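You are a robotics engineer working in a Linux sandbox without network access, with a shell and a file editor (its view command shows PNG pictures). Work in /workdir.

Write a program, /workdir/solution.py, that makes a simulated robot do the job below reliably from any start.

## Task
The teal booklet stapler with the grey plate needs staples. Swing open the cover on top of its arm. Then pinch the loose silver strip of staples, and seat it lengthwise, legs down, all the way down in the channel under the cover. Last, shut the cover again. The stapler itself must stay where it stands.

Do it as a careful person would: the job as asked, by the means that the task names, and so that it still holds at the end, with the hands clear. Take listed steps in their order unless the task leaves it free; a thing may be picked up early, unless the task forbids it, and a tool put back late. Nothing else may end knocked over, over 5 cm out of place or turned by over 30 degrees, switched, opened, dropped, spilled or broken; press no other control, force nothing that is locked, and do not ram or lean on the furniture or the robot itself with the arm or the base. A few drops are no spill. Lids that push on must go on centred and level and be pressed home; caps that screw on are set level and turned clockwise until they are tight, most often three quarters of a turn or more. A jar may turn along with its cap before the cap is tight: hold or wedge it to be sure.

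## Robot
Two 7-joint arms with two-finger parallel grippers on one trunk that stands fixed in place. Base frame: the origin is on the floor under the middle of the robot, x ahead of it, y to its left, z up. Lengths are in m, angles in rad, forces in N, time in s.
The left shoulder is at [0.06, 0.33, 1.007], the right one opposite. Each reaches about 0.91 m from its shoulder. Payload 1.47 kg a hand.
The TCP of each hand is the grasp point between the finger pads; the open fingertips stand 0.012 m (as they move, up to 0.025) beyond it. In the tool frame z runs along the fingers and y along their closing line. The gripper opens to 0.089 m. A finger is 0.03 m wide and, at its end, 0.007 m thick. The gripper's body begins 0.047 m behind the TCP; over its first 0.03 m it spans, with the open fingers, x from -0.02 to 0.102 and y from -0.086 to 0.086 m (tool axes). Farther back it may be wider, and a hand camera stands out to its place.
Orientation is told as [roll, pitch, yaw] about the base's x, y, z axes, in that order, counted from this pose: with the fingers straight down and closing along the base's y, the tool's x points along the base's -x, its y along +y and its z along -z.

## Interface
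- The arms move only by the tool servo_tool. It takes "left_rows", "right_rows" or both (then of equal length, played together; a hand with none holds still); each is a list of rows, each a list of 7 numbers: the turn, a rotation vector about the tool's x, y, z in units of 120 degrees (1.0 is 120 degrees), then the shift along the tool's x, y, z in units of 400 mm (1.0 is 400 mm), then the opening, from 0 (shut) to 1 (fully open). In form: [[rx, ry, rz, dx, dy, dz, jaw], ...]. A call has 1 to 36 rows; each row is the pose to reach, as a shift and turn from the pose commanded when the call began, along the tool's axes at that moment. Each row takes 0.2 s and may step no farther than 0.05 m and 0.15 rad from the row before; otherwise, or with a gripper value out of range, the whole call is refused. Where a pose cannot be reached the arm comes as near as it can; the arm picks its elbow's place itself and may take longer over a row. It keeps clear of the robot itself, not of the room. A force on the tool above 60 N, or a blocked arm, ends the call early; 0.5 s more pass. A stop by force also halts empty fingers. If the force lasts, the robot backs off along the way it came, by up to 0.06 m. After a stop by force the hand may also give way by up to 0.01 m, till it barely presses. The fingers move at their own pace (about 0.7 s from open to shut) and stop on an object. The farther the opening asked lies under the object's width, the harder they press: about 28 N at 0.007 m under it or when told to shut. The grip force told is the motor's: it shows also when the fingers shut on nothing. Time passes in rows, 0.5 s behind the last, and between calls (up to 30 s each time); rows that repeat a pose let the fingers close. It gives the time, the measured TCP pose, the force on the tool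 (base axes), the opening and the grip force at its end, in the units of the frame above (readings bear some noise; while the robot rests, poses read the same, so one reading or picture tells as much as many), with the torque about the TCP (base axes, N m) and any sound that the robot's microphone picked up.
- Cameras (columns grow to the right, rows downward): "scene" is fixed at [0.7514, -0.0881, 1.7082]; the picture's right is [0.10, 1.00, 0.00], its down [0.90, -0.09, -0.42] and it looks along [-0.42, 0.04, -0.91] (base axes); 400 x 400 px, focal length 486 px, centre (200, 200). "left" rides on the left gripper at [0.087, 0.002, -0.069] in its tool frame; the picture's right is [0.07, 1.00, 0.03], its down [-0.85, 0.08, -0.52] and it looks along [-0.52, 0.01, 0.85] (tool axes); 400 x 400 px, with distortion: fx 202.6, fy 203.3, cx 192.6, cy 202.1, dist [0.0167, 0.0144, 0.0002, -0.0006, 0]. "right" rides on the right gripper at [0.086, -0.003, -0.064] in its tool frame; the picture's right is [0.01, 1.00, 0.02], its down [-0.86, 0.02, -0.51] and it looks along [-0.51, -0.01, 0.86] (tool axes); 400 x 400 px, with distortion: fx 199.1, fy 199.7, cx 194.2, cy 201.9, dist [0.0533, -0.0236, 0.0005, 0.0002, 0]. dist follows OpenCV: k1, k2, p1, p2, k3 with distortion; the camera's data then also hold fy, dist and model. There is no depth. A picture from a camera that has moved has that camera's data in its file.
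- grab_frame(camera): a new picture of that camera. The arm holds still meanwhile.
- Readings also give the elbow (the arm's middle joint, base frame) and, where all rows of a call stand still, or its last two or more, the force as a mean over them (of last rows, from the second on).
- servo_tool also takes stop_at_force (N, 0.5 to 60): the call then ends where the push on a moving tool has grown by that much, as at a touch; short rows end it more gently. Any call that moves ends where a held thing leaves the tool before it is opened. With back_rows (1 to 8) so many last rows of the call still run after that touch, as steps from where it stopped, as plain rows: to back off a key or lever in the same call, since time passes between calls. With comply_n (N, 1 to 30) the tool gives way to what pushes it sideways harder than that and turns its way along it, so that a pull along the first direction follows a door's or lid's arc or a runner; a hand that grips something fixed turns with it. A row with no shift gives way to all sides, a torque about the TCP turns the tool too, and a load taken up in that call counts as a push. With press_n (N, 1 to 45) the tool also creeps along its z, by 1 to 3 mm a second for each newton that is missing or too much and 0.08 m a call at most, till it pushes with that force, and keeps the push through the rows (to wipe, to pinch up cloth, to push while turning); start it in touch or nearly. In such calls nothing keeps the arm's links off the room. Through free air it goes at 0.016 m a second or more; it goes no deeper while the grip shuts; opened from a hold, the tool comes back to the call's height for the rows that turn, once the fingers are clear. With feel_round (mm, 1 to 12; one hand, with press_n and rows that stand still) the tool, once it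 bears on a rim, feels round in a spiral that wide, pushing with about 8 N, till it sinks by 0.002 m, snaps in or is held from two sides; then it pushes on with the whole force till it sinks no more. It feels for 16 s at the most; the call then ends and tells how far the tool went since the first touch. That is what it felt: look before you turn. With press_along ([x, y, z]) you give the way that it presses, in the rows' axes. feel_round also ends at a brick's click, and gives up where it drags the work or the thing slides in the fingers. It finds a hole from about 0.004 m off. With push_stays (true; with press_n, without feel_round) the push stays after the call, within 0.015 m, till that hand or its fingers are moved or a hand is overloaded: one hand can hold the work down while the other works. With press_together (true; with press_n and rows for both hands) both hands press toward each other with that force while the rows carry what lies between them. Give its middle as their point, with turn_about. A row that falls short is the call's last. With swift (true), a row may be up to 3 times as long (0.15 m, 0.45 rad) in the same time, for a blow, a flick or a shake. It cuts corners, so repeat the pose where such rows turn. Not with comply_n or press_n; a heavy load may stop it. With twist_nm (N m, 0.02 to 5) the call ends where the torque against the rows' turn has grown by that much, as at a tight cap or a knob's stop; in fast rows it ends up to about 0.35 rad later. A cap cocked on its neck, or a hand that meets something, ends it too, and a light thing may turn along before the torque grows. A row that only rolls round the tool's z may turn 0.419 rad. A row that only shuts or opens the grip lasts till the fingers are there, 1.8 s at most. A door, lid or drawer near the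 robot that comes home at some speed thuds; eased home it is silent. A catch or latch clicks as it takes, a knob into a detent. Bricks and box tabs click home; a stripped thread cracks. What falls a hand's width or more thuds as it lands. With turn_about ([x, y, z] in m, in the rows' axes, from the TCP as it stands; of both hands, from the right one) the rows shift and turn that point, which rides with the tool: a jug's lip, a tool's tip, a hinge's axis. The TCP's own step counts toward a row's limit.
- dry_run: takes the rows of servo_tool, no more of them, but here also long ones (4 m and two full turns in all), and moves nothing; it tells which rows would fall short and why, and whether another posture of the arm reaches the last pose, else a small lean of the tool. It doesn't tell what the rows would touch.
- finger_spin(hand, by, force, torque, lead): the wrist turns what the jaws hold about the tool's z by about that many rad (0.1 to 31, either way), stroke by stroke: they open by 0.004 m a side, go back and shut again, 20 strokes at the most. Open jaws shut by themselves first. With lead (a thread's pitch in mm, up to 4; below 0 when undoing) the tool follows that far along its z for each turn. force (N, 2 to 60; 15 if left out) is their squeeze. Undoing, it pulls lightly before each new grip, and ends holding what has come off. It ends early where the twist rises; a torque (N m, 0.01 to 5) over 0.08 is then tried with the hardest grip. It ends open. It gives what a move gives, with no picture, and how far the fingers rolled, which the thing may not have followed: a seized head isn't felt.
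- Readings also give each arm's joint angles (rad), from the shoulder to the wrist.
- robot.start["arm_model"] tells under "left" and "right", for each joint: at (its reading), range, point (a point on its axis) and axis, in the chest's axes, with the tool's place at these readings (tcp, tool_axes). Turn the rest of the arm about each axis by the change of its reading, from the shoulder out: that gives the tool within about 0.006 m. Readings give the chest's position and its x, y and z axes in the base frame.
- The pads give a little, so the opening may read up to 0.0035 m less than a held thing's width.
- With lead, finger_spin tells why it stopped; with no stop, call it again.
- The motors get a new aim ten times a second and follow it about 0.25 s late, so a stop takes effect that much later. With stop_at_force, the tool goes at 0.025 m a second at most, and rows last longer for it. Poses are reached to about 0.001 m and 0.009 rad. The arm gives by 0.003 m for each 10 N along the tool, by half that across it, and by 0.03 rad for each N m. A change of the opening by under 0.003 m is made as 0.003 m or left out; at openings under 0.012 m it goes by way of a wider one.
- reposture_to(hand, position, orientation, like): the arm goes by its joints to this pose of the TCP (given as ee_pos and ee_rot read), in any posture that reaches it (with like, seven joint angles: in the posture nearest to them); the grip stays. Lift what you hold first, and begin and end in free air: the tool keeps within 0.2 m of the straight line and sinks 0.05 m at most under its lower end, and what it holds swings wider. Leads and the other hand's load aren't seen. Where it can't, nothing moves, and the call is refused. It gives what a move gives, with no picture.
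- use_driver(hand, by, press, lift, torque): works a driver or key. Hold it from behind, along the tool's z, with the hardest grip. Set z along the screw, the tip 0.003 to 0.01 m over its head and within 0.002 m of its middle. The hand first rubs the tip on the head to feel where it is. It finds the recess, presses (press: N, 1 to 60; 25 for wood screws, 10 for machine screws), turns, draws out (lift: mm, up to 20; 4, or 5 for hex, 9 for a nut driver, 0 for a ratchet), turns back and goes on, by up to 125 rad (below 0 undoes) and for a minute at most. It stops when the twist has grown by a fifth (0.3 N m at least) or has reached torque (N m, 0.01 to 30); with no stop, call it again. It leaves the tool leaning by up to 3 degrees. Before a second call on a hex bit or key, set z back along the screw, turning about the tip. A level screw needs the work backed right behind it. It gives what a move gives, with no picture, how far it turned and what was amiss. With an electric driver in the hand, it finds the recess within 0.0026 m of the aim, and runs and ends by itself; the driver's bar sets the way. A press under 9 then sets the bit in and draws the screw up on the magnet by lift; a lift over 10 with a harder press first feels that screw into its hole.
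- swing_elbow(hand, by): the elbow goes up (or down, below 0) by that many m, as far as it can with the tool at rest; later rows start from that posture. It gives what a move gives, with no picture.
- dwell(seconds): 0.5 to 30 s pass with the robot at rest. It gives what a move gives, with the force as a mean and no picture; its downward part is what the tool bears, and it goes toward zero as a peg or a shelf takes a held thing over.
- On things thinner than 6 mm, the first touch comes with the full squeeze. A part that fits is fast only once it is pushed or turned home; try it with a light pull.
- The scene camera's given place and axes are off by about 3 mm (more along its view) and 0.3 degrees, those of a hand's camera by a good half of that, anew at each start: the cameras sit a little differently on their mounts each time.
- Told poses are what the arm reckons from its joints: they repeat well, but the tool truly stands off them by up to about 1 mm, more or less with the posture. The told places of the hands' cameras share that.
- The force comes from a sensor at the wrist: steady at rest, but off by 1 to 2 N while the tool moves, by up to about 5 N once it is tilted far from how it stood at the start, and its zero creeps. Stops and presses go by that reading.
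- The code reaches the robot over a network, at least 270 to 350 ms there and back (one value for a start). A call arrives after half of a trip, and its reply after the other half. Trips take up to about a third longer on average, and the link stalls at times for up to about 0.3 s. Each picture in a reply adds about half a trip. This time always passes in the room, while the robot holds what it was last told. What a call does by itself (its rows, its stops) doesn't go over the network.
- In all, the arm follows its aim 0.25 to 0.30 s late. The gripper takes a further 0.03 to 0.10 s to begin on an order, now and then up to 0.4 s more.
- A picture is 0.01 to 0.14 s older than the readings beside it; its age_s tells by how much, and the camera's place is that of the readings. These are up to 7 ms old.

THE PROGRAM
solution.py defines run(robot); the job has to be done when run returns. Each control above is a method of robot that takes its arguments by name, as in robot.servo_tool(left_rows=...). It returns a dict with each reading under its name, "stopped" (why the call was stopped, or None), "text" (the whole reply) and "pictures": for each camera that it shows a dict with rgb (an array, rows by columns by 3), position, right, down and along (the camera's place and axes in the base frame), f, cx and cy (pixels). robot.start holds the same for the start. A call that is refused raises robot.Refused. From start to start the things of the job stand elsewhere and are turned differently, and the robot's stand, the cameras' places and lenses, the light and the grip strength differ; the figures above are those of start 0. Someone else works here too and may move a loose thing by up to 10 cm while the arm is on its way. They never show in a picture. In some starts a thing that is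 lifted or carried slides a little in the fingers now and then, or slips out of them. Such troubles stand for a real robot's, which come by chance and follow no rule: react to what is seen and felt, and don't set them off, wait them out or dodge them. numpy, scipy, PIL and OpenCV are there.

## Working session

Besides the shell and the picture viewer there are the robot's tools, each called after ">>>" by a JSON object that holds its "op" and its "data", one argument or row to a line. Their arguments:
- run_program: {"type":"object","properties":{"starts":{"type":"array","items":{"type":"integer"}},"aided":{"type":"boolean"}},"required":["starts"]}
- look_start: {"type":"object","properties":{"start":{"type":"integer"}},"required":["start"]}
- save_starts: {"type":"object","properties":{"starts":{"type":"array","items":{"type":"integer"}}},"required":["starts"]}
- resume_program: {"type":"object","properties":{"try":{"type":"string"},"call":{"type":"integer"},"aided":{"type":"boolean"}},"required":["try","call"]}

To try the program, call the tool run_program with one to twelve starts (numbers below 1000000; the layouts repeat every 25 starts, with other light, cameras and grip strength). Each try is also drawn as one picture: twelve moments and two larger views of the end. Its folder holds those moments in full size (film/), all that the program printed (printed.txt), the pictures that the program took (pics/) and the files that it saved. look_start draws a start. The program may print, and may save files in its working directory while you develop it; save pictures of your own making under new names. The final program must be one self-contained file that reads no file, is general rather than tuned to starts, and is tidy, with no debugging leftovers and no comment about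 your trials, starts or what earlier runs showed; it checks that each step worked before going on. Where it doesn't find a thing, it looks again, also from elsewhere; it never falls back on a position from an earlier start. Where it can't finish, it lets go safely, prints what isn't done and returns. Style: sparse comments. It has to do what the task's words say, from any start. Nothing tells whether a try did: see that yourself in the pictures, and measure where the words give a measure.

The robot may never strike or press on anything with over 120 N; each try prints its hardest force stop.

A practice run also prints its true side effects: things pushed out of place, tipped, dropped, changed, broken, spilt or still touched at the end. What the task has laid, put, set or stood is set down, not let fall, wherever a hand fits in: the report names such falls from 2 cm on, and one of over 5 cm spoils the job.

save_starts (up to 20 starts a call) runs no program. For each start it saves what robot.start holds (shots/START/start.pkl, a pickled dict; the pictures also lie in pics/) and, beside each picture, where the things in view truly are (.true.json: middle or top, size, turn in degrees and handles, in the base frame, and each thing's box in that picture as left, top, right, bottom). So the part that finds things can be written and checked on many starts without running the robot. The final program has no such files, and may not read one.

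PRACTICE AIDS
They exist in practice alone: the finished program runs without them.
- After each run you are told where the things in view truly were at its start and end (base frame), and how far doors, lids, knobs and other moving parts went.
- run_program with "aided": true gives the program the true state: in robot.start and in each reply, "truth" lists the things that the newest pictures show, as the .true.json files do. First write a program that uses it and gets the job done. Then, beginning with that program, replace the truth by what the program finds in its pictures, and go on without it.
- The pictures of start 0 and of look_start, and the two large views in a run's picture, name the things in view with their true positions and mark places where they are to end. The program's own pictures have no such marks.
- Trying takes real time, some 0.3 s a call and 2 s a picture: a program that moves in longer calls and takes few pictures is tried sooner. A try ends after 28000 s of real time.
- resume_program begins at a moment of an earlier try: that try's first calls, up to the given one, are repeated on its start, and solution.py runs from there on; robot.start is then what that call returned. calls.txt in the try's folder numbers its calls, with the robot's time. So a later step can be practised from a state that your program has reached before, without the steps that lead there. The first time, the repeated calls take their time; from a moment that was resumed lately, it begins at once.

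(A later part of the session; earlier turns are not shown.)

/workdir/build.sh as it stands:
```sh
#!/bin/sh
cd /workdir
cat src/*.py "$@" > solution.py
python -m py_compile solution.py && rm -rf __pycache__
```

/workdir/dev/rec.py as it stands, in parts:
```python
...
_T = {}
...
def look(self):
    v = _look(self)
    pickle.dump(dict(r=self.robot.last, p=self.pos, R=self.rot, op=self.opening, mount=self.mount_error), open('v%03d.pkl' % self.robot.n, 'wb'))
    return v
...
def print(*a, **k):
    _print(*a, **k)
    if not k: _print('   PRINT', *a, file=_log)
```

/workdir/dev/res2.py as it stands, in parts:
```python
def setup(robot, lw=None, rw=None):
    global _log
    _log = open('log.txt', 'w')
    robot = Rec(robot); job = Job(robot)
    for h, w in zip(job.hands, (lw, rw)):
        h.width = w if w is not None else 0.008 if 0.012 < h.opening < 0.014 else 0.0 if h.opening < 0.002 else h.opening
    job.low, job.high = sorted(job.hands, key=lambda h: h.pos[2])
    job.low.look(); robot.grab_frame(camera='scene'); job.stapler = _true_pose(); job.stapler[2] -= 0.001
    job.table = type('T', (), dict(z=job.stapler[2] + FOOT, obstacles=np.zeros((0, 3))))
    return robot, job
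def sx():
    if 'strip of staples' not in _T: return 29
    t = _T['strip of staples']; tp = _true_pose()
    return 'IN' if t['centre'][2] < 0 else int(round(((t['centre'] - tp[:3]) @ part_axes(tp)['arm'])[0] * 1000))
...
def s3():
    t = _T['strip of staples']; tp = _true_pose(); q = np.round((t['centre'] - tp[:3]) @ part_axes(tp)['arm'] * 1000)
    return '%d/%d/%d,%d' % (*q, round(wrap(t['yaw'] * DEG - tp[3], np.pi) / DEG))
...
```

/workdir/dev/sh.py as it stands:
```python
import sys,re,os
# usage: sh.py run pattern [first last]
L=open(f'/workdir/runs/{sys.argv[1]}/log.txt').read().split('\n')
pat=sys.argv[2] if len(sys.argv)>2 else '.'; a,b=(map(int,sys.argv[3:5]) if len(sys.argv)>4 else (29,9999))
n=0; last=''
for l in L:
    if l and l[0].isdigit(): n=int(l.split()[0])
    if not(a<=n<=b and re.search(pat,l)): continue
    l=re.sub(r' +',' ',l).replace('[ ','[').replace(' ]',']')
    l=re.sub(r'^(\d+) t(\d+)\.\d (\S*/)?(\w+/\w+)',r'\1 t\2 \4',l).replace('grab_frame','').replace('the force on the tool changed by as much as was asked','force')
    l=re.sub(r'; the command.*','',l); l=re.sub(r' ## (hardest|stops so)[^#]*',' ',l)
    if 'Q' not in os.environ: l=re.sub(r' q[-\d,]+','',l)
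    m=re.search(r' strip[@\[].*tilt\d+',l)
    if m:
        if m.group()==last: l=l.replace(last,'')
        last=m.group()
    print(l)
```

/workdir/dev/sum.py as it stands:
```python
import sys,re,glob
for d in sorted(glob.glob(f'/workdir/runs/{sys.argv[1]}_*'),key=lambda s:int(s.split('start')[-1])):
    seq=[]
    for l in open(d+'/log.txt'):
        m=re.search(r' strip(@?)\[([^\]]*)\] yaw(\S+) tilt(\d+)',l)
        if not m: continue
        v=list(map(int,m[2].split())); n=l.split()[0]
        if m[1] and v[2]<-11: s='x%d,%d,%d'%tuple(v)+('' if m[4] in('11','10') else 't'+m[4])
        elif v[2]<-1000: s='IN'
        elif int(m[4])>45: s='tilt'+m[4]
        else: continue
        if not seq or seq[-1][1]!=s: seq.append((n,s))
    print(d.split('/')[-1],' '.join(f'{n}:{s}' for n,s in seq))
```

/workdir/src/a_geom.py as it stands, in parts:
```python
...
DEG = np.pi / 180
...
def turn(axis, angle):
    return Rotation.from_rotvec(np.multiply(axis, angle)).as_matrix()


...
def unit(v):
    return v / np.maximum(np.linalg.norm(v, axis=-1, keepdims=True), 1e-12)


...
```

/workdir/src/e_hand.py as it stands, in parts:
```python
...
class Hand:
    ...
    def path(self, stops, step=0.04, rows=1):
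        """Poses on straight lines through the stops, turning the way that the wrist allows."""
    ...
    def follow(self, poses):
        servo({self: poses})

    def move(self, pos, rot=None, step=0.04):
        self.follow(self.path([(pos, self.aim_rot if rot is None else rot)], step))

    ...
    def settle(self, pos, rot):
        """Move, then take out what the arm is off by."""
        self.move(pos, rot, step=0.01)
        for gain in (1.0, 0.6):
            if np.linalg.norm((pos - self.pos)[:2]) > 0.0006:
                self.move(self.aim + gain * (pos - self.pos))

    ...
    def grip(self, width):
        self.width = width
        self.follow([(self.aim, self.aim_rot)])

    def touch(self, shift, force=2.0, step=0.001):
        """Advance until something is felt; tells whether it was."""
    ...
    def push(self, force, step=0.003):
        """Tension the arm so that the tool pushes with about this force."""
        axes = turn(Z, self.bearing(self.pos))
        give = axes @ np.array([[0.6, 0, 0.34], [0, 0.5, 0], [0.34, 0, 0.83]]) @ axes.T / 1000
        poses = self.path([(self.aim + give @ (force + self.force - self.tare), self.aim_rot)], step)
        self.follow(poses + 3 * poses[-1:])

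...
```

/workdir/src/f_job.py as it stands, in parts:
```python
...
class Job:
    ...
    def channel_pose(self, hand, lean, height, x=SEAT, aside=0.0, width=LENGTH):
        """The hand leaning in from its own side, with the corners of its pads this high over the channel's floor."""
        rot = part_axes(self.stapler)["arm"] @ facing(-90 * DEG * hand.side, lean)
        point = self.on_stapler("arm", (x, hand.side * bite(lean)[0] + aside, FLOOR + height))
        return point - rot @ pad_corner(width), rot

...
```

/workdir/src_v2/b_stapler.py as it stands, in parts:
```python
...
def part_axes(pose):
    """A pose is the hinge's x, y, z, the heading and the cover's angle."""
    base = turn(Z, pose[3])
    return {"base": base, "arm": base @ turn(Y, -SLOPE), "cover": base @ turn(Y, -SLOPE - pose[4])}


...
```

```bash
cd /workdir; python dev/sum.py 096; python dev/sh.py 096_start10 'near|grasp|lift_strip|PRINT|hollow|afar|fit' 20 240 | grep -v dry_run | cut -c1-150 | head -60; echo; python dev/sh.py 096_start9 'lay_in|lies_in|PRINT|over_fl' | grep -v dry_run | cut -c1-190; grep -h proud runs/096*/log.txt | tr -d '\n'
```

```text
096_start1 110:x98,3,-14 127:IN
096_start9 115:tilt50 116:x89,2,-14 129:IN
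096_start10 205:x100,1,-13 206:x93,2,-14 207:x92,2,-14 208:x90,1,-13 209:x34,2,-14 223:x29,2,-14 231:x30,2,-14
096_start14 126:x97,0,-13 127:x96,1,-14 140:IN
096_start16 98:x97,1,-14 118:IN
096_start19 125:x100,1,-14 126:x93,2,-14 127:x93,3,-14 128:x90,2,-14 129:x34,2,-15 144:x28,2,-14 150:x29,3,-14
096_start20 126:x98,2,-14 127:x97,2,-15 145:IN
096_start23 132:x99,-3,-14 145:IN
096_start24 99:x97,2,-14 120:IN
096_start47 133:tilt180 136:tilt179 138:tilt166 140:tilt152 142:tilt103 144:tilt90 160:tilt53 188:x98,2,-14 205:IN
 fit [493.7 -89.1 855.4 -6.8 -0.3] d [2.2 -5. -4.6 1.2 -0.3] ag 0.79 err [2.7 -0.1 -1.6 0.1 -0.3]
 afar [('0.83', [548.0, 230.0, 807.0], 152), ('0.41', [752.0, 264.0, 807.0], 8), ('0.41', [804.0, 256.0, 807.0], 8), ('0.39', [830.0, 2.0, 807.0], 144
 fit [490.9 -90.1 855.9 -6.4 -0.3] d [-2.8 -1. 0.5 0.3 0.] ag 0.52 err [-0.1 -1.1 -1.1 0.4 -0.3]
 fit [492.6 -89.7 856.4 -6.9 -0.5] d [1.7 0.4 0.5 -0.5 -0.2] ag 0.66 err [1.6 -0.7 -0.6 -0.1 -0.5]
 fit [491.1 -89.3 856.3 -6.6 97.2] d [-1.5 0.4 -0.1 0.4 -0.8] ag 0.55 err [1.1 -0.3 -0.7 -0.1 -0.2]
 near r0.03 0.89 [546.6 228.8 807.4] 152 legs down
 near r0.02 0.89 [546.8 229. 807.4] 152 legs down
 hollow 0.004
 grasp left merit 3.48 heading -118 lean 45 chan 1.01
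87 t135 lift_strip/settle l1 p[548.8 232.7 842.1] f[0.1 -0.4 0.] op0.0640 cov97 strip[547 228 812] yaw-29 tilt0
88 t137 lift_strip/touch l19 p[548.9 232.7 835.4] f[0.2 -0.6 0.6] op0.0640 cov97 ## stopped in row 9 (left hand): force
 PRINT Could not seat the strip: the fingers did not come down beside the strip.
 fit [492.8 -89.2 854.4 -6.4 98.3] d [1.3 -5.1 -5.6 1.6 -0.7] ag 0.78 err [2.8 -0.2 -2.6 0.1 0.9]
 afar [('0.78', [548.0, 230.0, 806.0], 152), ('0.49', [826.0, 4.0, 806.0], 0), ('0.38', [878.0, -12.0, 806.0], 0), ('0.37', [736.0, -292.0, 806.0], 92
 near r0.03 0.88 [547. 229.8 806.4] 151 legs down
 near r0.02 0.85 [546.7 230.4 806.4] 151 legs down
 hollow 0.002
 grasp left merit 3.40 heading -119 lean 35 chan 0.96
136 t208 lift_strip/settle l1 p[548.7 232.2 841.6] f[0.6 -0.2 -0.2] op0.0640 cov97
137 t209 lift_strip/settle l1 p[547.9 232.5 842.] f[0.6 -0.2 -0.4] op0.0640 cov97
138 t212 lift_strip/touch l19 p[547.9 232.5 835.3] f[0.7 -0.1 0.2] op0.0640 cov97 ## stopped in row 9 (left hand): force
 PRINT Could not seat the strip: the fingers did not come down beside the strip.
 fit [492. -88.8 854.4 -6.4 97.7] d [0.5 -4.6 -5.6 1.6 0.7] ag 0.80 err [2. 0.2 -2.6 0.1 0.3]
 afar [('0.75', [548.0, 230.0, 806.0], 152), ('0.46', [826.0, 4.0, 806.0], 0), ('0.40', [848.0, -260.0, 806.0], 172), ('0.36', [802.0, 256.0, 806.0], 
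 near r0.03 0.87 [545.7 229. 806.4] 151 legs down
 near r0.02 0.86 [545.6 229.2 806.4] 152 legs down
 hollow 0.000
 grasp left merit 3.39 heading -119 lean 55 chan 0.98
191 t291 lift_strip/settle l1 p[548.7 234.1 840.7] f[-0.1 -0.3 -0.2] op0.0640 cov97
192 t292 lift_strip/settle l1 p[547.4 233.9 839.6] f[0.1 -0.5 -0.4] op0.0640 cov97
193 t293 lift_strip/settle l1 p[548.4 233. 840.8] f[-0.1 -0.2 -0.6] op0.0640 cov97
194 t296 lift_strip/touch l19 p[548.3 233.3 832.2] f[-0.1 -0.2 0.] op0.0640 cov97 ## stopped in row 11 (left hand): force
195 t297 lift_strip/lift_strip l1 p[548.5 233.1 835.4] f[-0.1 -0.2 -0.8] op0.0640 cov97
196 t299 lift_strip/grip l1 p[548.5 233.2 835.2] f[0.1 -0.1 -0.7] op0.0520 cov97 strip[546 228 813] yaw-29 tilt0
197 t301 lift_strip/lift_strip l3 p[548.4 233.4 856.1] f[0.2 -0.4 -0.6] op0.0520 cov97 strip[546 228 833] yaw-29 tilt0
 fit [490.4 -88.2 854.7 -6.7 97.8] d [-1.6 0.5 0.2 -0.3 0.1] ag 0.88 err [0.4 0.8 -2.3 -0.2 0.4]
 PRINT The stapler is loaded and shut.

108 t168 lay_in/travel l10 p[619.3 277.7 965.7] f[0.2 0.4 -0.1] op0.0519 cov96 strip[621 280 938] yaw-62 tilt3
110 t171 lay_in/travel l10 p[603. 152.1 966.1] f[0.1 0.4 0.] op0.0519 cov96 strip[607 154 939] yaw-128 tilt7
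112 t175 lay_in/travel l10 p[589. 40.6 946.4] f[-0.2 0.2 -0.2] op0.0519 cov96 strip@[106 3 48] yaw173 tilt11
114 t176 lay_in/travel l2 p[588.4 40.7 906.1] f[0.1 0. 0.2] op0.0507 cov96 strip@[98 3 7] yaw173 tilt10
115 t176 carry/lay_in  cov96 strip@[99 2 -4] yaw175 tilt50
116 t177 lay_in/settle l1 p[590.5 39.5 899.4] f[0.5 -0.1 -0.3] op0.0471 cov96 strip@[89 2 -14] yaw171 tilt11 ## stopped in row 1 (left hand): the held thing left the tool
 PRINT The strip slipped from the fingers.
118 t180 lies_in_channel/travel l5 p[600.5 39. 910.4] f[-0.2 0. 0.] op0.0000 cov96
119 t185 lies_in_channel/touch l28 p[604.2 38.4 890.4] f[-0.4 0.2 0.8] op0.0000 cov96 ## stopped in row 24 (left hand): force
 over_floor 5.7
120 t189 seat_strip/lies_in_channel l13 p[599.5 39.5 914.6] f[0.2 0.2 -0.2] op0.0000 cov96
 PRINT The stapler is loaded and shut.
   proud 5.5   proud -0.5   proud 7.5   proud 2.2   proud 4.2   proud -1.5   proud 4.0   proud -1.0   proud 3.9   proud -0.2   proud 4.4   proud -0.5   proud 4.8   proud -0.6   proud 3.5   proud -0.6   proud 3.0   proud -1.4   proud 6.0   proud -0.6
```

```bash
cd /workdir; python dev/sh.py 096_start10 '.' 203 238 | grep -v 'arrived' | cut -c1-150; for i in 8 9 10 11 12 13 14 15 16; do echo "--- x$i"; grep -v '^\s*$' dev/x$i.py | head -14 | cut -c1-200; done | head -120
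```

```text
203 t308 carry/lay_in  cov97 strip@[100 2 9] yaw-7 tilt11
 fit [490.4 -88.2 854.7 -6.7 97.8] d [-1.6 0.5 0.2 -0.3 0.1] ag 0.88 err [0.4 0.8 -2.3 -0.2 0.4]
204 t310 lay_in/settle l1 p[582. -91.5 899.3] f[0. -0.3 -0.5] op0.0520 cov97 strip@[99 2 2] yaw-7 tilt11
205 t315 lay_in/touch l23 p[585.8 -91.7 884.1] f[0.2 -0.8 0.1] op0.0520 cov97 strip@[100 1 -13] yaw-7 tilt11 ## stopped in row 20 (left hand): force
 over_floor 2.2
206 t316 lay_in/grip l1 p[585.8 -91.6 884.] f[0.1 -0.6 -0.5] op0.0640 cov97 strip@[93 2 -14] yaw-7 tilt11
207 t317 carry/lay_in l1 p[584.7 -91.7 885.5] f[0.1 -0.3 -0.6] op0.0640 cov97 strip@[92 2 -14] yaw-7 tilt11
208 t319 carry/lay_in l4 p[582.4 -91.2 884.] f[0.1 -0.2 -0.9] op0.0640 cov97 strip@[90 1 -13] yaw-7 tilt11
209 t321 carry/lay_in l7 p[576.7 -90.2 914.4] f[-0.1 -0.3 -0.7] op0.0640 cov97 strip@[34 2 -14] yaw-7 tilt11
210 t321 park/travel dry_run cov97
211 t324 park/travel l10 p[564.5 -63. 1170.] f[0.4 0.4 -0.9] op0.0640 cov97
212 t324 park/travel dry_run cov97
213 t327 park/travel l10 p[450.9 205.2 1168.8] f[-0.2 -0.8 -0.7] op0.0640 cov97
214 t327 park/travel dry_run cov97
215 t330 park/travel l9 p[359.6 420.5 1169.4] f[0.1 -0.8 -0.5] op0.0640 cov97
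216 t335 park/unwind reposture_to cov97
217 t335 stroke_down/travel dry_run cov97
218 t339 stroke_down/travel r10 p[398.9 -165.3 1169.6] f[0.4 -0.1 -0.1] op0.0000 cov97
219 t341 stroke_down/travel swing_elbow cov97
220 t341 stroke_down/travel dry_run cov97
221 t343 stroke_down/travel r4 p[407.4 -108.7 1124.9] f[0.4 0. 0.3] op0.0000 cov97
222 t345 shut_cover/stroke_down r5 p[400. -77.8 988.8] f[0.4 0.1 0.3] op0.0000 cov97
223 t353 shut_cover/stroke_down r34 p[602.5 -101.6 921.] f[0.9 -0.3 1.7] op0.0000 cov2 strip@[29 2 -14] yaw-7 tilt11
224 t354 shut_cover/stroke_down r3 p[602.1 -101.8 950.3] f[0.5 -0.3 0.1] op0.0000 cov2
225 t354 shut_cover/travel dry_run cov2
226 t356 shut_cover/travel r3 p[623. -103.9 932.4] f[0.4 -0.4 0.2] op0.0000 cov2
227 t358 feel_cover/touch r18 p[622.5 -103.5 925.5] f[-0.2 0. 1.4] op0.0000 cov2 ## stopped in row 7 (right hand): force
 proud 7.5
228 t360 shut_cover/push r6 p[621.5 -104.1 922.3] f[1.6 0.5 4.2] op0.0000 cov1
229 t363 shut_cover/push r6 p[620.8 -104.2 919.9] f[1.5 -0.6 8.8] op0.0000 cov-0 ## heard: click
230 t365.9 shut_cover r10 p[623.7 -104. 932.3] f[0.5 -0.1 0.] op0.0000 cov-0
231 t368 feel_cover/touch r18 p[623.3 -103.8 920.2] f[0.5 0.2 0.8] op0.0000 cov-0 strip@[30 2 -14] yaw-7 tilt11 ## stopped in row 9 (right hand): forc
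 proud 2.2
232 t370.6 shut_cover r6 p[623.1 -104.5 972.6] f[0.1 -0.1 -0.1] op0.0000 cov-0
233 t370 park/travel dry_run cov-0
234 t374 park/travel r10 p[566.8 -170.9 1170.8] f[0.5 0. 0.1] op0.0000 cov-0
235 t374 park/travel dry_run cov-0
236 t378 park/travel r10 p[378.5 -397.7 1170.3] f[0.2 0.1 0.1] op0.0000 cov-0
237 t378 park/travel dry_run cov-0
238 t379 park/travel r2 p[359.5 -419.5 1170.7] f[0.3 0.2 0.] op0.0000 cov-0
 PRINT The stapler is loaded and shut.
--- x8
def stroke(job, angle, lean, r):
    rot, axes = facing(job.stapler[3], lean), job.cover_axes(angle)
    return job.stapler[:3] + axes @ (r, 0, 0.0065 + 0.015 * abs(rot[:, 0] @ axes[:, 2])) - TIP * rot[:, 2], rot
def run(robot):
    robot, job = setup(robot, 0.008); H, W = job.hands
    A = part_axes(job.stapler)['arm']; ex, ey, n = A.T
    H.move(*job.channel_pose(0.115, 0.005)); H.touch(-0.01 * n, step=0.001); H.look(); print(s3())
    S = lambda a: stroke(job, a * DEG, 55 * DEG, 0.12); W.width = 0
    pos, rot = S(110)
    W.follow(W.path([(job.on_stapler('base', (-0.12, -0.06, 0.2)), rot), S(110)]))
    W.follow(W.path(map(S, np.arange(107, 77, -3)))); watch(robot, 'pre %s %s' % (W.force, H.force), 1)
    H.width = 0.019; p, R = H.aim, H.aim_rot
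    left = [(p + n * z + ey * y, R) for y, z in ((0.06, 0.05), (0.17, 0.13), (0.2, 0.16), (0.2, 0.16))]
    right = [S(76), S(38), S(0), S(15)]
--- x9
def run(robot):
    robot, job = setup(robot); H = job.low
    ex, ey, n = part_axes(job.stapler)['arm'].T
    z0 = H.pos @ n; a0 = H.aim; R = H.aim_rot
    H.width = 0.0175
    H.follow([(a0, R)] + [(a0 - d * n, R) for d in (0.012, 0.022, 0.026)])
    watch(robot, 'open %.4f %s f%.0f' % (H.opening, s3(), H.force @ n), 3)
    while (a0 - H.aim) @ n > -0.003:
        H.move(H.aim + 0.003 * n); watch(robot, 'a%.1f' % _T['stapler arm']['now'], 3)
        if sx() < 35: break
    away(job)
--- x10
def run(robot):
    robot, job = setup(robot); H = job.low
    ex, ey, n = part_axes(job.stapler)['arm'].T
    H.move(H.aim + 0.002 * n); H.move(H.aim + 0.012 * ex); H.move(H.aim - 0.0015 * n); print(s3()); H.tare = H.force
    a0 = H.aim; R = H.aim_rot
    P = lambda x, z, w: (a0 + x * ex / 1000 + z * n / 1000, R, w / 1000)
    play(H, [P(-1, 0, 18), P(-25, 1, 0), P(-42, -8, 0)])
    watch(robot, 'pinned %.4f %s f%.0f' % (H.opening, s3(), H.force @ n), 3)
    if sx() > 35:
        H.push(-3 * n)
        H.move(H.aim + 0.02 * ex, step=0.003); watch(robot, 'dragged %s f%s' % (s3(), H.force), 2)
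        H.move(H.aim + 0.02 * ex + 0.006 * n, step=0.002); watch(robot, 'lifted %s f%s' % (s3(), H.force), 6)
    print(s3()); away(job); print(s3())
--- x11
LEAN = 45 * DEG
def corner(rot, width): return rot @ [-0.015, 0, tip_length(width)]
def run(robot):
    robot, job = setup(robot); H = job.left
    t = _T['strip of staples']; foot = np.array(t['centre']) - 0.003 * Z
    if foot[1] < -0.1: H = job.right; job.park(job.left)
    heading = wrap(t['yaw'] * DEG + np.pi / 2 + 0.4 * H.side, np.pi) - 0.4 * H.side
    rot = facing(heading, LEAN); H.width = 0.062
    job.travel(H, foot + 0.02 * Z - corner(rot, 0.052), rot); H.look()
    H.settle(foot + 0.009 * Z - corner(rot, 0.052), rot); H.look()
    H.touch(-0.02 * Z, step=0.001); print('table', round(1000 * (H.pos + corner(rot, 0.062) - foot)[2], 1))
    H.move(H.aim + 0.0025 * Z); H.grip(0.047); print('corner', np.round(1000 * (H.pos + corner(rot, 0.052) - foot), 1), H.opening, H.force); H.look()
    H.move(H.aim + 0.03 * Z, step=0.01); H.look()
    A = part_axes(job.stapler)['arm']; ex, ey, n = A.T
--- x12
def run(robot):
    robot, job = setup(robot, 0, 0); H = job.right
    ex, ey, n = part_axes(job.stapler)['arm'].T
    a0 = H.aim; print('gap', np.round(1000 * (H.pos - a0), 1), H.force, _T['stapler arm']['now'])
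    servo({H: [(H.aim + 0.06 * n, H.aim_rot)]}, swift=True); print(H.force, 'arm', _T['stapler arm']['now'], 'cov', _T['stapler cover']['now'], s3(), [l for l in H.text.split('\n') if 'sound' in l])
    watch(robot, '', 2)
--- x13
def run(robot):
    job = Job(robot); H = job.left
    for p, h, l in (((0.55, 0.1, 0.85), -90, 45), ((0.55, 0.1, 0.85), 170, 45), ((0.95, -0.3, 0.85), 0, 10)):
        r = robot.dry_run(left_rows=H.rows(H.path([(np.array(p), facing(h * DEG, l * DEG))])))
        print({k: v for k, v in r.items() if k not in ('pictures',)})
--- x14
def corner(rot, width): return rot @ [-0.015, 0, tip_length(width)]
def run(robot):
    robot, job = setup(robot); H = job.left
    def strip():
        t = _T['strip of staples']; print(t); return np.array([*t['centre'][:2], t['foot_top_z'][0]])
    foot = strip(); heading = wrap(_T['strip of staples']['yaw'] * DEG + np.pi / 2 + 0.4, np.pi) - 0.4
    for k in range(3):
        rot = facing(heading, 65 * DEG); H.width = 0.066
        job.travel(H, foot + 0.03 * Z - corner(rot, 0.052), rot); H.look()
        H.settle(foot + 0.009 * Z - corner(rot, 0.052), rot)
        H.touch(-0.02 * Z, step=0.001); H.move(H.aim + 0.002 * Z); H.grip(0.047)
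        H.move(H.aim + 0.03 * Z, step=0.01)
        rot = facing(heading, -10 * DEG); H.move(foot + 0.025 * Z - corner(rot, 0.052), rot)
        H.touch(-0.03 * Z); H.grip(0.07); H.move(H.aim + 0.03 * Z); H.look(); foot = strip()
--- x15
def run(robot):
    global LEVER
    robot, job = setup(robot); W = job.right
    job.park(job.left); LEVER = 0.146
    pos, rot = job.pinch_pose(job.stapler[4], back=0.05); W.width = 0.046
    W.follow(W.path([(job.above_cover(W), rot), (pos, rot)]))
    W.move(*job.pinch_pose(job.stapler[4]), step=0.012); W.tare = W.force; W.look()
    W.grip(0.02); g = robot.last['right_gripper_force']; out = []
    W.move(*job.pinch_pose(0), step=0.006)
    for f in range(8, 56, 4):
        W.push(-f * Z); c = np.array(_T['stapler cover']['handles'][0])
        out.append('%.0f(%.1f)' % (W.force[2], 1000 * (W.pos - c)[2]))
        if len(out) == 1: z0 = (W.pos - c)[2]
        if z0 - (W.pos - c)[2] > 0.008: break
--- x16
def run(robot):
    robot, job = setup(robot, 0.0, 0.0)
    H = job.right
    start = job.stapler[4] + 6 * DEG
    angs = np.r_[np.arange(start, start - 10 * DEG, -0.3 * DEG), np.arange(start - 10 * DEG, start - 20 * DEG, -1 * DEG), np.arange(start - 20 * DEG, 3 * DEG, -2 * DEG)]
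    for k in range(0, len(angs), 6):
        H.follow(H.path(map(job.stroke_pose, angs[k:k+6])))
        print(round(angs[k:k+6][-1] / DEG), 'cov%.1f' % _T['stapler cover']['now'], s3(), np.round(H.force, 1), np.round(_true_pose()[:4] * 1000, 1))
```

```bash
cd /workdir; for r in 090_start7 091_start7; do echo == $r; head -8 runs/$r/printed.txt | cut -c1-200; done; python dev/sh.py 089_start7 'lay_in|shut|stroke' 68 100 | cut -c1-150; for d in runs/07[1-9]_* runs/08[0-5]_*; do echo "== $d: $(head -c 420 $d/printed.txt | tr '\n' ' ')"; done
```

```text
== 090_start7
97 cov96.3 76/-2/-14,0 [-1.  -0.1  0. ] [ 504.  -120.   838.    58.6]
88 cov87.3 29/-2/-14,0 [-1.2 -0.1  0.3] [ 504.  -120.   838.    58.6]
79 cov78.5 29/-2/-14,0 [-0.8 -0.1  0. ] [ 504.  -120.   838.    58.6]
70 cov69.6 29/-2/-14,0 [-1.3 -0.1  0.2] [ 504.  -120.   838.    58.6]
61 cov60.4 29/-2/-14,0 [-0.9  0.   0.2] [ 504.  -120.   838.    58.6]
52 cov51.3 29/-2/-14,0 [-0.9 -0.1  0.3] [ 504.  -120.   838.    58.6]
43 cov42.6 29/-2/-14,0 [-1.  -0.2  0.2] [ 504.  -120.   838.    58.6]
34 cov33.7 29/-2/-14,0 [-0.6 -0.2  0.4] [ 504.  -120.   838.    57.6]
== 091_start7
102 cov97.2 88/-1/-14,0 [-0.9 -0.2  0.2] [ 504.  -120.   838.    58.6]
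100 cov97.2 88/-1/-14,0 [-0.9 -0.3  0.1] [ 504.  -120.   838.    58.6]
98 cov97.2 88/-1/-14,0 [-1.  -0.3  0.3] [ 504.  -120.   838.    58.6]
96 cov95.7 29/1/-14,3 [-0.9 -0.2  0.2] [ 504.  -120.   838.    58.6]
95 cov93.8 29/1/-14,3 [-1.1  0.   0. ] [ 504.  -120.   838.    58.6]
92 cov91.6 29/1/-14,3 [-1.2 -0.1  0.1] [ 504.  -120.   838.    58.6]
86 cov85.5 29/1/-14,3 [-1.1 -0.1  0.1] [ 504.  -120.   838.    58.6]
79 cov78.6 29/1/-14,3 [-0.8 -0.2  0.2] [ 504.  -120.   838.    58.6]
71 t130 lay_in/travel dry_run cov97 strip[805 -82 813] yaw126 tilt0
72 t134 lay_in/travel r16 p[594.8 -121.4 892.1] f[1.1 0.7 1.1] op0.0520 cov97 strip@[99 -4 10] yaw-177 tilt11
73 t134 seat_strip/lay_in  cov97
74 t136 lay_in/settle r1 p[595.6 -120.4 883.5] f[0.8 1.3 1.2] op0.0520 cov97 strip@[98 -3 2] yaw-177 tilt11
75 t137 lay_in/settle r1 p[594.9 -119. 884.9] f[0.9 0.9 1.] op0.0520 cov97 strip@[99 -2 3] yaw-177 tilt11
76 t142 lay_in/touch r23 p[598.1 -119.4 867.6] f[0.9 0.8 1.6] op0.0520 cov97 strip@[97 -2 -14] yaw-177 tilt11 ## stopped in row 20 (right hand): force
77 t143 lay_in/grip r1 p[598. -119.4 867.5] f[0.8 0.9 1.2] op0.0639 cov97 strip@[91 -1 -14] yaw-177 tilt11
78 t144 seat_strip/lay_in r1 p[598. -119.7 868.7] f[0.9 0.9 1.1] op0.0639 cov97 strip@[92 -1 -14] yaw-177 tilt11
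79 t146 seat_strip/lay_in r3 p[594.7 -119.8 868.8] f[1.2 1. 1.1] op0.0639 cov97 strip@[89 -1 -14] yaw-177 tilt11
80 t149 seat_strip/lay_in r7 p[589. -119.9 897.4] f[1. 0.9 0.9] op0.0639 cov97 strip@[88 -1 -14] yaw-177 tilt11
81 t149 shut_cover/travel dry_run cov97
82 t156 shut_cover/travel r25 p[424.9 -154.1 1108.1] f[-0.7 -0.2 0.] op0.0000 cov97
83 t158.3 shut_cover r5 p[415.4 -124.6 974.3] f[-0.8 -0.2 0.3] op0.0000 cov97
84 t165.8 shut_cover r33 p[637.4 -112.6 911.] f[-0.9 -0.1 0.2] op0.0000 cov3 strip@[29 1 -14] yaw-173 tilt11
85 t168 shut_cover/push r7 p[633.2 -114.3 898.5] f[4.3 0.6 15.8] op0.0000 cov-0 arm1 strip@[29 1 -14] yaw-173 tilt10 ## heard: click
86 t172.0 shut_cover r15 p[637.6 -111.9 911.8] f[-0.9 -0.2 0.] op0.0000 cov-0 strip@[29 1 -14] yaw-173 tilt11
87 t173.7 shut_cover r4 p[637.5 -111.6 961.9] f[-0.8 -0.1 0.2] op0.0000 cov-0
88 t173 shut_cover/travel dry_run cov-0
89 t177 shut_cover/travel r12 p[629.2 -213.4 929.] f[0.1 1. 1.] op0.0000 cov-0
90 t177.4 shut_cover  cov-0
== runs/071_start20: down f37 cov97 tilt12 102 | open 0.0196 102/0/-7,0 cov99 tilt13 102 | d7.8 cov99 tilt13 102 | d7.3 cov99 tilt13 102 | d6.8 cov99 tilt13 102 | d6.4 cov99 tilt13 102 | d6.2 cov99 tilt13 102 | d5.7 cov99 tilt13 102 | d4.6 cov99 tilt13 102 | d4.6 cov99 tilt13 102 | d3.9 cov99 tilt13 103 | d3.7 cov99 tilt13 103 | d3.2 cov99 tilt13 102 | d3.2 cov99 tilt13 102 | d3.1 cov99 tilt13 103 | d3.0 cov99 tilt13 103 | d2.9 cov99 til
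== runs/072_start0: down f34 cov98 tilt12 99 | open 0.0191 100/1/-8,0 cov98 tilt12 100 | d6.6 cov98 tilt13 100 | d6.5 cov98 tilt13 100 | d5.6 cov98 tilt13 100 | d5.3 cov98 tilt13 101 | d4.6 cov98 tilt13 101 | d4.3 cov98 tilt14 101 | d3.6 cov98 tilt14 100 | d3.2 cov98 tilt14 100 | d3.1 cov98 tilt13 100 | d2.7 cov98 tilt13 100 | d2.5 cov98 tilt13 100 | d2.4 cov98 tilt13 100 | d2.3 cov98 tilt13 100 | d2.4 cov98 tilt13 101 | d1.9 cov98 tilt
== runs/073_start20: open 0.0181 78/0/-16,5 f26 cov97 tilt10 78 | a0.4 cov97 tilt11 78 | a-0.0 cov98 tilt11 78 | a-0.0 cov98 tilt11 78 | a-0.0 cov98 tilt11 78 | a-0.0 cov98 tilt11 78 | a-0.0 cov98 tilt11 78 | a-0.0 cov98 tilt11 79 | a-0.0 cov98 tilt11 79 | a-0.0 cov98 tilt11 79 | a-0.0 cov98 tilt11 79 | 
== runs/074_start0: open 0.0183 81/-3/-18,1 f29 cov98 tilt8 81 | a1.9 cov98 tilt9 81 | a0.9 cov98 tilt10 82 | a0.1 cov98 tilt11 83 | a-0.0 cov98 tilt11 83 | a-0.0 cov98 tilt11 82 | a-0.0 cov98 tilt11 82 | a-0.0 cov98 tilt11 82 | a-0.0 cov98 tilt11 82 | a-0.0 cov98 tilt11 82 | a-0.0 cov98 tilt11 82 | 
== runs/075_start5: open 0.0180 58/-1/-15,-3 f25 cov95 tilt10 58 | a0.6 cov95 tilt10 58 | a-0.0 cov95 tilt11 58 | a-0.0 cov95 tilt11 58 | a-0.0 cov95 tilt11 58 | a-0.0 cov95 tilt11 47 29 29 29 | 
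== runs/076_start5: 114/0/-6,0 pinned 0.0000 71/1/-15,-2 f3 cov96 tilt11 71 | dragged 86/0/-15,-2 f[-1.   0.   1.1] cov96 tilt11 86 | f0.2 cov96 tilt11 86 | f0.2 cov96 tilt11 86 | f0.3 cov96 tilt11 86 | f-0.0 cov96 tilt11 86 | f0.1 cov96 tilt11 86 | f0.2 cov96 tilt11 86 | f0.2 cov96 tilt11 86 | f0.2 cov96 tilt11 86 | f0.3 cov96 tilt11 86 | 86/0/-15,-2 86/0/-15,-2 
== runs/077_start12: 114/0/-5,0 pinned 0.0000 56/0/-14,-5 f5 cov98 tilt11 56 | dragged 94/1/-14,-3 f[-0.4  0.4  1.1] cov98 tilt11 94 | f0.4 cov98 tilt11 93 94 94 94 | f0.1 cov98 tilt11 29 | 29/2/-14,0 29/2/-14,0 
== runs/078_start12: 115/-1/-5,0 pinned 0.0000 34/-1/-15,0 f4 cov98 tilt11 34 | 34/-1/-15,0 29/-2/-14,0 
== runs/079_start17: 115/1/-5,1 pinned 0.0000 53/0/-13,0 f4 cov98 tilt11 53 54 54 54 | dragged 54/1/-14,0 f[-2.2  0.   3.8] cov98 tilt11 54 | lifted 30/0/-14,0 f[-0.2  0.3 -0.2] cov98 tilt11 30 | 30/0/-14,0 30/0/-14,0 
== runs/080_start3: 113/-1/-6,0 pinned 0.0000 52/-2/-14,0 f4 cov97 tilt11 52 | dragged 53/-2/-12,0 f[-1.5 -0.5  3.4] cov97 tilt5 53 | lifted 29/-2/-15,0 f[0.1 0.  0.2] cov97 tilt11 29 | 29/-2/-15,0 29/-2/-15,0 
== runs/081_start2: 114/-1/-5,0 pinned 0.0000 29/-1/-14,0 f9 cov100 tilt11 29 | 29/-1/-14,0 29/-1/-14,0 
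== runs/082_start12: table 0.5 corner [-0.   0.1  2.1] 0.0519 [ 0.9 -0.3  2. ] 90/0/-1,0 down 90/-2/-15,0 [0.7 0.2 0. ] open 86/-1/-15,0 cov98 tilt11 86 | pushed 92/-1/-14,1 cov98 tilt11 92 | back 88/-1/-14,1 cov98 tilt11 88 | 
== runs/083_start3: table 0.1 corner [0.3 0.2 1.1] 0.052 [0.  0.1 0.1] 89/1/0,1 down 89/0/-14,0 [ 0.1 -1.   0.6] open 85/0/-14,0 cov97 tilt11 85 | pushed 91/0/-15,-1 cov97 tilt11 91 | back 88/0/-14,-1 cov97 tilt11 88 | 
== runs/084_start5: table 0.1 corner [-0.2 -0.4  1.4] 0.0518 [-0.8  0.9 -0.8] 90/0/-1,0 down 90/-1/-14,0 [-1.   1.  -0.3] open 90/-1/-14,0 cov95 tilt11 90 | pushed 92/-1/-14,-1 cov95 tilt11 92 | back 92/-1/-14,-1 cov95 tilt11 92 | 
== runs/085_start12: gap [0. 0. 0.] [-3.6  3.2 39.8] 10.6 [ 0.1 -0.3 -0.4] arm -0.0 cov 2.6 30/0/-14,-4 []  cov3 tilt11 30 | 
```

```bash
cd /workdir; python dev/sh.py 075_start5 'l[0-9]' 0 40 | cut -c1-150; python dev/sh.py 089_start5 'strip@' 70 100 | cut -c1-150; grep -n '"stapler magazine"' -A22 shots/5/pics/000_scene.true.json 2>/dev/null | tr -d ' \n' | cut -c1-600; ls shots/5 shots/5/pics; sed -n 204,208p runs/096_start10/calls.txt | cut -c1-150
```

```text
3 t154.9 l4 p[654.4 -90.7 877.7] f[-3.7 1.4 24.5] op0.0180 cov95 arm1 strip@[58 -1 -15] yaw-9 tilt10
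7 t157.0 l1 p[653.9 -91.1 878.4] f[-2.5 1. 22.9] op0.0180 cov95 arm1 strip@[58 -1 -14] yaw-9 tilt10
11 t159.2 l1 p[653.9 -90.9 879.3] f[-1.5 0.6 21.] op0.0176 cov95 strip@[58 -1 -14] yaw-9 tilt11
15 t161.3 l1 p[653.8 -90.8 879.4] f[2.5 -1.7 17.] op0.0176 cov95
19 t163.4 l1 p[653.1 -90.7 879.6] f[2.6 -1.8 13.6] op0.0176 cov95 strip@[58 0 -14] yaw-9 tilt11
23 t165.5 l1 p[651.8 -89.6 879.5] f[1.8 -1.5 10.6] op0.0173 cov95 strip@[47 -1 -14] yaw-9 tilt11
29 t174.3 relax l3 p[652.1 -89.1 879.7] f[-0.5 -0.5 0.9] op0.0173 cov95 strip@[30 -1 -14] yaw-9 tilt11
30 t175.6 l2 p[651.3 -89.2 958.7] f[-0.4 -0.8 -0.3] op0.0173 cov95
31 t181.4 l21 p[302.4 599.4 1252.] f[0.2 -0.3 0.1] op0.0173 cov95
76 t142 lay_in/travel l11 p[640.7 -80.8 896.3] f[-1.1 1. -0.8] op0.0518 cov94 strip@[97 1 11] yaw-6 tilt11
77 t142 seat_strip/lay_in  cov94 strip@[98 1 10] yaw-6 tilt11
78 t144 lay_in/settle l1 p[642.9 -80.3 888.4] f[-1. 1. -0.8] op0.0518 cov94 strip@[99 1 2] yaw-6 tilt11
79 t149 lay_in/touch l23 p[646.1 -80.7 871.9] f[-1. 0.6 0.] op0.0518 cov94 strip@[99 1 -14] yaw-6 tilt11 ## stopped in row 21 (left hand): force
80 t150 lay_in/grip l1 p[646. -80.7 871.8] f[-1.1 0.7 -0.6] op0.0641 cov94
81 t151 seat_strip/lay_in l1 p[646. -80.5 872.9] f[-1. 0.9 -0.8] op0.0641 cov94
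82 t153 seat_strip/lay_in l4 p[643.6 -79.7 871.9] f[-1. 0.9 -1.1] op0.0641 cov94
83 t155 seat_strip/lay_in l7 p[637.3 -79.1 901.6] f[-0.8 0.9 -0.9] op0.0641 cov94
84 t155 park/travel dry_run cov94
85 t162 park/travel l30 p[360.4 420.5 1169.2] f[-0.4 -0.5 0.5] op0.0641 cov94
86 t162 shut_cover/travel dry_run cov94
87 t167 shut_cover/travel r15 p[467.9 -96.9 1112.5] f[-1.1 0.2 0.1] op0.0000 cov94
88 t168.9 shut_cover r5 p[469. -67.2 981.7] f[-1. 0.3 -0.1] op0.0000 cov94
89 t176.2 shut_cover r32 p[683.9 -89. 915.6] f[-1.1 0.2 0.6] op0.0000 cov3
1:{"time_s":0.0,"things":[{"name":"staplercover","centre":[0.627,-0.083,0.858],"handles":[[0.702,-0.091,0.871]],"moves":"turns","axis":[-0.1,-1.0,0.0],"pivot":[0.551,-0.075,0.842],"now":-0.0,"shut_open":[0.0,100.0],"box":[195,278,240,364]},{"name":"stripofstaples","centre":[0.606,0.124,0.797],"size":[0.052,0.013,0.006],"yaw":-11.0,"tilt":0,"foot_top_z":[0.794,0.8],"box":[299,257,314,284]},{"name":"staplermagazine","top":[0.637,-0.084,0.841],"size":[0.018,0.09],"yaw":84.0},{"name":"bottleofcraftpaint","centre":[0.576,-0.266,0.844],"size":[0.033,0.033,0.099],"yaw":-79.0,"tilt":0,"foot_top_z":[0.
shots/5:
pics
start.pkl

shots/5/pics:
000_left.json
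000_left.png
000_left.true.json
000_right.json
000_right.png
000_right.true.json
000_scene.json
000_scene.png
000_scene.true.json
204 310.2 s servo_tool
205 315.1 s servo_tool
206 316.3 s servo_tool
207 317.4 s servo_tool
208 319.1 s servo_tool
```

```bash
cd /workdir; sed -i "s/obstacles=np.zeros((0, 3))))/distance=staticmethod(lambda p: np.ones(len(p)))))/" dev/res2.py
cat > dev/x19.py <<'E'
def arm(): return _T['stapler arm']['now']
def run(robot):
    robot, job = setup(robot); H = job.low; H.width = 0.047; H.look()
    ex, ey, n = part_axes(job.stapler)['arm'].T
    H.tare = H.force
    for f in (8, 18, 30, 40, 42): H.push(-f * Z)
    print('dip', arm(), s3(), H.force)
    H.grip(0.074); H.push(-42 * Z); print('open', H.opening, arm(), s3(), H.force)
    x0 = sx(); a0 = H.aim; d = unit(H.pos - H.aim)
    for k in range(60):
        H.move(H.aim + 0.0008 * d, step=0.0002)
        print('%.1f/%s/%.0f' % (arm(), sx(), H.force[2]), end=' ')
        if sx() < x0 - 5 or H.force[2] < 2: break
    print(s3())
E
./build.sh dev/rec.py dev/res2.py dev/x19.py; for r in 096_start10 096_start19 095_start17 092_start12 092_start13 092_start15; do echo $r $(grep 'lay_in/touch' runs/$r/log.txt | tail -1 | cut -d' ' -f1); done
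```

```text
096_start10 205
096_start19 125
095_start17 109
092_start12 84
092_start13 72
092_start15 73
```

>>> {"op": "resume_program", "data": {
  "try": "096_start10",
  "call": 205,
  "aided": true
}}

```text
start 10: the program crashed; ended at 332 s after 10 calls; force stops 1, the hardest at 67 N; side effects: stapler arm is still touched; staples a1 is still touched; picture: runs/097_start10/film.png
truly, at the start (base frame, m): stapler cover middle [0.568, -0.098, 0.874], turned to -0.0 degrees (shut 0.0, open 100.0); strip of staples middle [0.547, 0.228, 0.812], turned -29.0 degrees; stapler magazine top [0.578, -0.099, 0.857], turned 83.0 degrees; stapler arm middle [0.577, -0.099, 0.856], turned to -0.0 degrees (shut 0.0, open 11.0); mug middle [0.514, -0.366, 0.857], turned -147.0 degrees; bottle of craft paint middle [0.632, 0.13, 0.855], turned -98.0 degrees
truly, at the end (base frame, m): stapler cover middle [0.472, -0.078, 0.931], turned to 98.3 degrees (shut 0.0, open 100.0); strip of staples middle [0.579, -0.091, 0.859], turned -4.0 degrees; stapler magazine top [0.585, -0.092, 0.857], turned 83.0 degrees; stapler arm middle [0.585, -0.092, 0.856], turned to -0.0 degrees (shut 0.0, open 11.0); booklet stapler middle [0.616, -0.096, 0.84], turned 83.0 degrees; bottle of craft paint middle [0.632, 0.13, 0.855], turned -98.0 degrees; mug middle [0.514, -0.366, 0.857], turned -147.0 degrees; tag punch middle [0.827, -0.299, 0.834], turned -82.0 degrees; treat pouch middle [0.792, 0.175, 0.814]; embosser lever middle [0.799, -0.44, 0.905], turned to -0.0 degrees (shut 0.0, open 20.0); seal embosser middle [0.776, -0.453, 0.834], turned -61.0 degrees; small parcel middle [0.776, 0.3, 0.842], turned -7.0 degrees
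truly, parts that move: stapler cover turns from 0 (shut) to 100 (open) degrees: -0 at the start, -0 to 98.3 on the way, 98.3 at the end; stapler arm turns from 0 (shut) to 11 (open) degrees: -0 at the start, -0 to 2.2 on the way, -0 at the end; embosser lever turns from 0 (shut) to 20 (open) degrees: -0 at the start, -0 to -0 on the way, -0 at the end; postal scale tare button slides from 0 (shut) to 2 (open) mm: -0 at the start, -0 to -0 on the way, -0 at the end; tag punch lever turns from 0 (shut) to 22 (open) degrees: -0 at the start, -0 to -0 on the way, -0 at the end
dip 2.2 96/1/-18,0 [ 1.1 -1.6 41. ]
Traceback (most recent call last):
  File "solution.py", line 1489, in run
    H.grip(0.074); H.push(-42 * Z); print('open', H.opening, arm(), s3(), H.force)
                   ~~~~~~^^^^^^^^^
  File "solution.py", line 751, in push
    self.follow(poses + 3 * poses[-1:])
    ~~~~~~~~~~~^^^^^^^^^^^^^^^^^^^^^^^^
  File "solution.py", line 696, in follow
    servo({self: poses})
    ~~~~~^^^^^^^^^^^^^^^
  File "solution.py", line 771, in servo
    leader.heed(leader.robot.servo_tool(**rows, **options))
    ~~~~~~~~~~~^^^^^^^^^^^^^^^^^^^^^^^^^^^^^^^^^^^^^^^^^^^^
  File "solution.py", line 620, in heed
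    raise Setback(reply["stopped"])
<run_path>.Setback: stopped in row 10 (left hand): the force on the tool passed its limit at 67 N (the readings are from after the stop); the commanded pose is now the measured one
```

```bash
cd /workdir; python dev/sh.py 097_start10 . 0 20 | cut -c1-160
```

```text
1 t0.0  cov97 strip@[100 1 -13] yaw-7 tilt11
2 t0.0  cov97
3 t0.0  cov97
4 t318.6 push l6 p[584.4 -90.8 883.7] f[0.4 -1.2 6.7] op0.0520 cov97 strip@[98 2 -14] yaw-7 tilt11
5 t320.9 push l7 p[583.5 -90.8 883.2] f[1. -2.3 18.2] op0.0520 cov97 strip@[97 2 -14] yaw-7 tilt11
6 t323.1 push l7 p[583.2 -90.6 882.7] f[1.4 -2.7 29.] op0.0520 cov97 arm0 strip@[97 1 -14] yaw-7 tilt11
7 t325.2 push l6 p[582.9 -90.2 881.5] f[2.9 -2.8 37.] op0.0520 cov97 arm1 strip@[96 1 -17] yaw-7 tilt11
8 t327.1 push l5 p[583. -90.1 880.6] f[1.1 -1.6 41.] op0.0520 cov97 arm2 strip@[96 1 -18] yaw-7 tilt11
 PRINT dip 2.2 96/1/-18,0 [1.1 -1.6 41.]
9 t329.1 grip l1 p[583.9 -89. 883.] f[-0.1 -0.6 -0.4] op0.0740 cov98 strip@[85 2 -14] yaw-6 tilt11
10 t332.3 push l16 p[581.9 -88.6 878.] f[-1.1 -0.4 5.2] op0.0740 cov98 strip@[87 0 -14] yaw-4 tilt11 ## stopped in row 10 (left hand): the force on the tool pas
```

```bash
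cd /workdir; cat > dev/x19.py <<'E'
def arm(): return _T['stapler arm']['now']
def run(robot):
    robot, job = setup(robot); H = job.low; H.width = 0.047; H.look(); W = H.mate
    ex, ey, n = part_axes(job.stapler)['arm'].T
    H.move(H.aim + 0.002 * n); H.move(H.aim - 0.032 * ex, step=0.005)
    W.width = 0.0
    W.follow(W.path([job.channel_pose(W, 35 * DEG, h, 0.134, width=0.0) for h in (0.25, 0.02)], step=0.03))
    W.settle(*job.channel_pose(W, 35 * DEG, 0.015, 0.134, width=0.0)); W.tare = W.force
    W.touch(-0.02 * n)
    for f in (8, 16, 24, 30, 35, 36, 36): W.push(-f * Z, step=0.001)
    print('dip', arm(), W.force)
    R = turn(ey, arm() * DEG); c = job.stapler[:3]
    H.move(c + R @ (H.aim - c) + 0.002 * n, R @ H.aim_rot, step=0.002); H.touch(-0.01 * n); H.grip(0.062); print(s3())
    H.move(H.aim + 0.03 * n, step=0.005); H.move(H.aim - 0.05 * H.rot[:, 2]); H.look(); print(s3(), arm(), W.force)
    x0 = sx(); d = unit(W.pos - W.aim)
    for k in range(70):
        W.move(W.aim + 0.0008 * d, step=0.0002)
        print('%.1f/%s/%.0f' % (arm(), sx(), W.force[2]), end=' ')
        if sx() < x0 - 5 or W.force[2] < 1: break
    print(s3())
E
sed -i 's/H.touch(-0.01 \* n); H.grip(0.062)/H.tare = H.force; H.move(H.aim - 0.0045 * n, step=0.001); print(s3(), H.force); H.grip(0.062)/' dev/x19.py
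./build.sh dev/rec.py dev/res2.py dev/x19.py
```

```text
(no output)
```

>>> {"op": "resume_program", "data": {
  "try": "096_start10",
  "call": 205,
  "aided": true
}}

```text
start 10: the program ran to its end; ended at 438 s after 63 calls; force stops 0; side effects: stapler arm is still touched; picture: runs/098_start10/film.png
truly, at the start (base frame, m): stapler cover middle [0.568, -0.098, 0.874], turned to -0.0 degrees (shut 0.0, open 100.0); strip of staples middle [0.547, 0.228, 0.812], turned -29.0 degrees; stapler magazine top [0.578, -0.099, 0.857], turned 83.0 degrees; stapler arm middle [0.577, -0.099, 0.856], turned to -0.0 degrees (shut 0.0, open 11.0); mug middle [0.514, -0.366, 0.857], turned -147.0 degrees; bottle of craft paint middle [0.632, 0.13, 0.855], turned -98.0 degrees
truly, at the end (base frame, m): stapler cover middle [0.461, -0.082, 0.931], turned to 98.4 degrees (shut 0.0, open 100.0); strip of staples middle [0.519, -0.088, 0.849], turned -9.0 degrees; stapler magazine top [0.574, -0.098, 0.857], turned 82.0 degrees; stapler arm middle [0.574, -0.097, 0.856], turned to 0.1 degrees (shut 0.0, open 11.0); booklet stapler middle [0.605, -0.102, 0.84], turned 82.0 degrees; bottle of craft paint middle [0.632, 0.13, 0.855], turned -98.0 degrees; can of dog food middle [0.872, -0.122, 0.863], turned -72.0 degrees; mug middle [0.514, -0.366, 0.857], turned -147.0 degrees; pencil middle [0.865, 0.038, 0.813], turned -2.0 degrees; pencil middle [0.892, -0.02, 0.813], turned -18.0 degrees; tag punch middle [0.827, -0.299, 0.834], turned -82.0 degrees; tag punch lever middle [0.864, -0.293, 0.87], turned to -0.0 degrees (shut 0.0, open 22.0); pencil middle [0.866, 0.062, 0.813], turned -2.0 degrees; treat pouch middle [0.792,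 0.175, 0.814]; embosser lever middle [0.799, -0.44, 0.905], turned to -0.0 degrees (shut 0.0, open 20.0); seal embosser middle [0.776, -0.453, 0.834], turned -61.0 degrees
truly, parts that move: stapler cover turns from 0 (shut) to 100 (open) degrees: -0 at the start, -0 to 98.4 on the way, 98.4 at the end; stapler arm turns from 0 (shut) to 11 (open) degrees: -0 at the start, -0 to 8.4 on the way, 0.1 at the end; embosser lever turns from 0 (shut) to 20 (open) degrees: -0 at the start, -0 to -0 on the way, -0 at the end; tag punch lever turns from 0 (shut) to 22 (open) degrees: -0 at the start, -0 to -0 on the way, -0 at the end
dip 7.9 [ 3.8  1.6 33.4]
70/3/-24,1 [-1.4 -3.   3. ]
69/3/-25,1
70/3/-25,1 8.4 [ 0.1  0.8 33.9]
8.2/70/33 8.2/70/33 8.0/70/32 7.8/70/32 7.8/70/32 7.5/70/31 7.5/70/30 7.2/70/30 7.0/70/29 6.9/70/29 6.7/70/28 6.6/70/28 6.3/70/27 6.1/70/27 5.9/70/26 5.4/71/26 5.4/71/26 5.2/71/25 5.0/71/24 4.5/71/24 4.4/71/23 4.4/71/23 4.0/71/22 3.8/71/22 3.7/71/21 3.2/71/21 3.2/71/20 3.0/71/20 2.6/72/20 2.5/72/19 2.2/71/18 2.1/71/18 1.9/71/18 1.8/71/17 1.7/72/17 1.3/72/16 1.1/72/16 1.0/72/15 0.5/72/14 0.5/72/14 0.1/29/14 29/1/-14,-1
```

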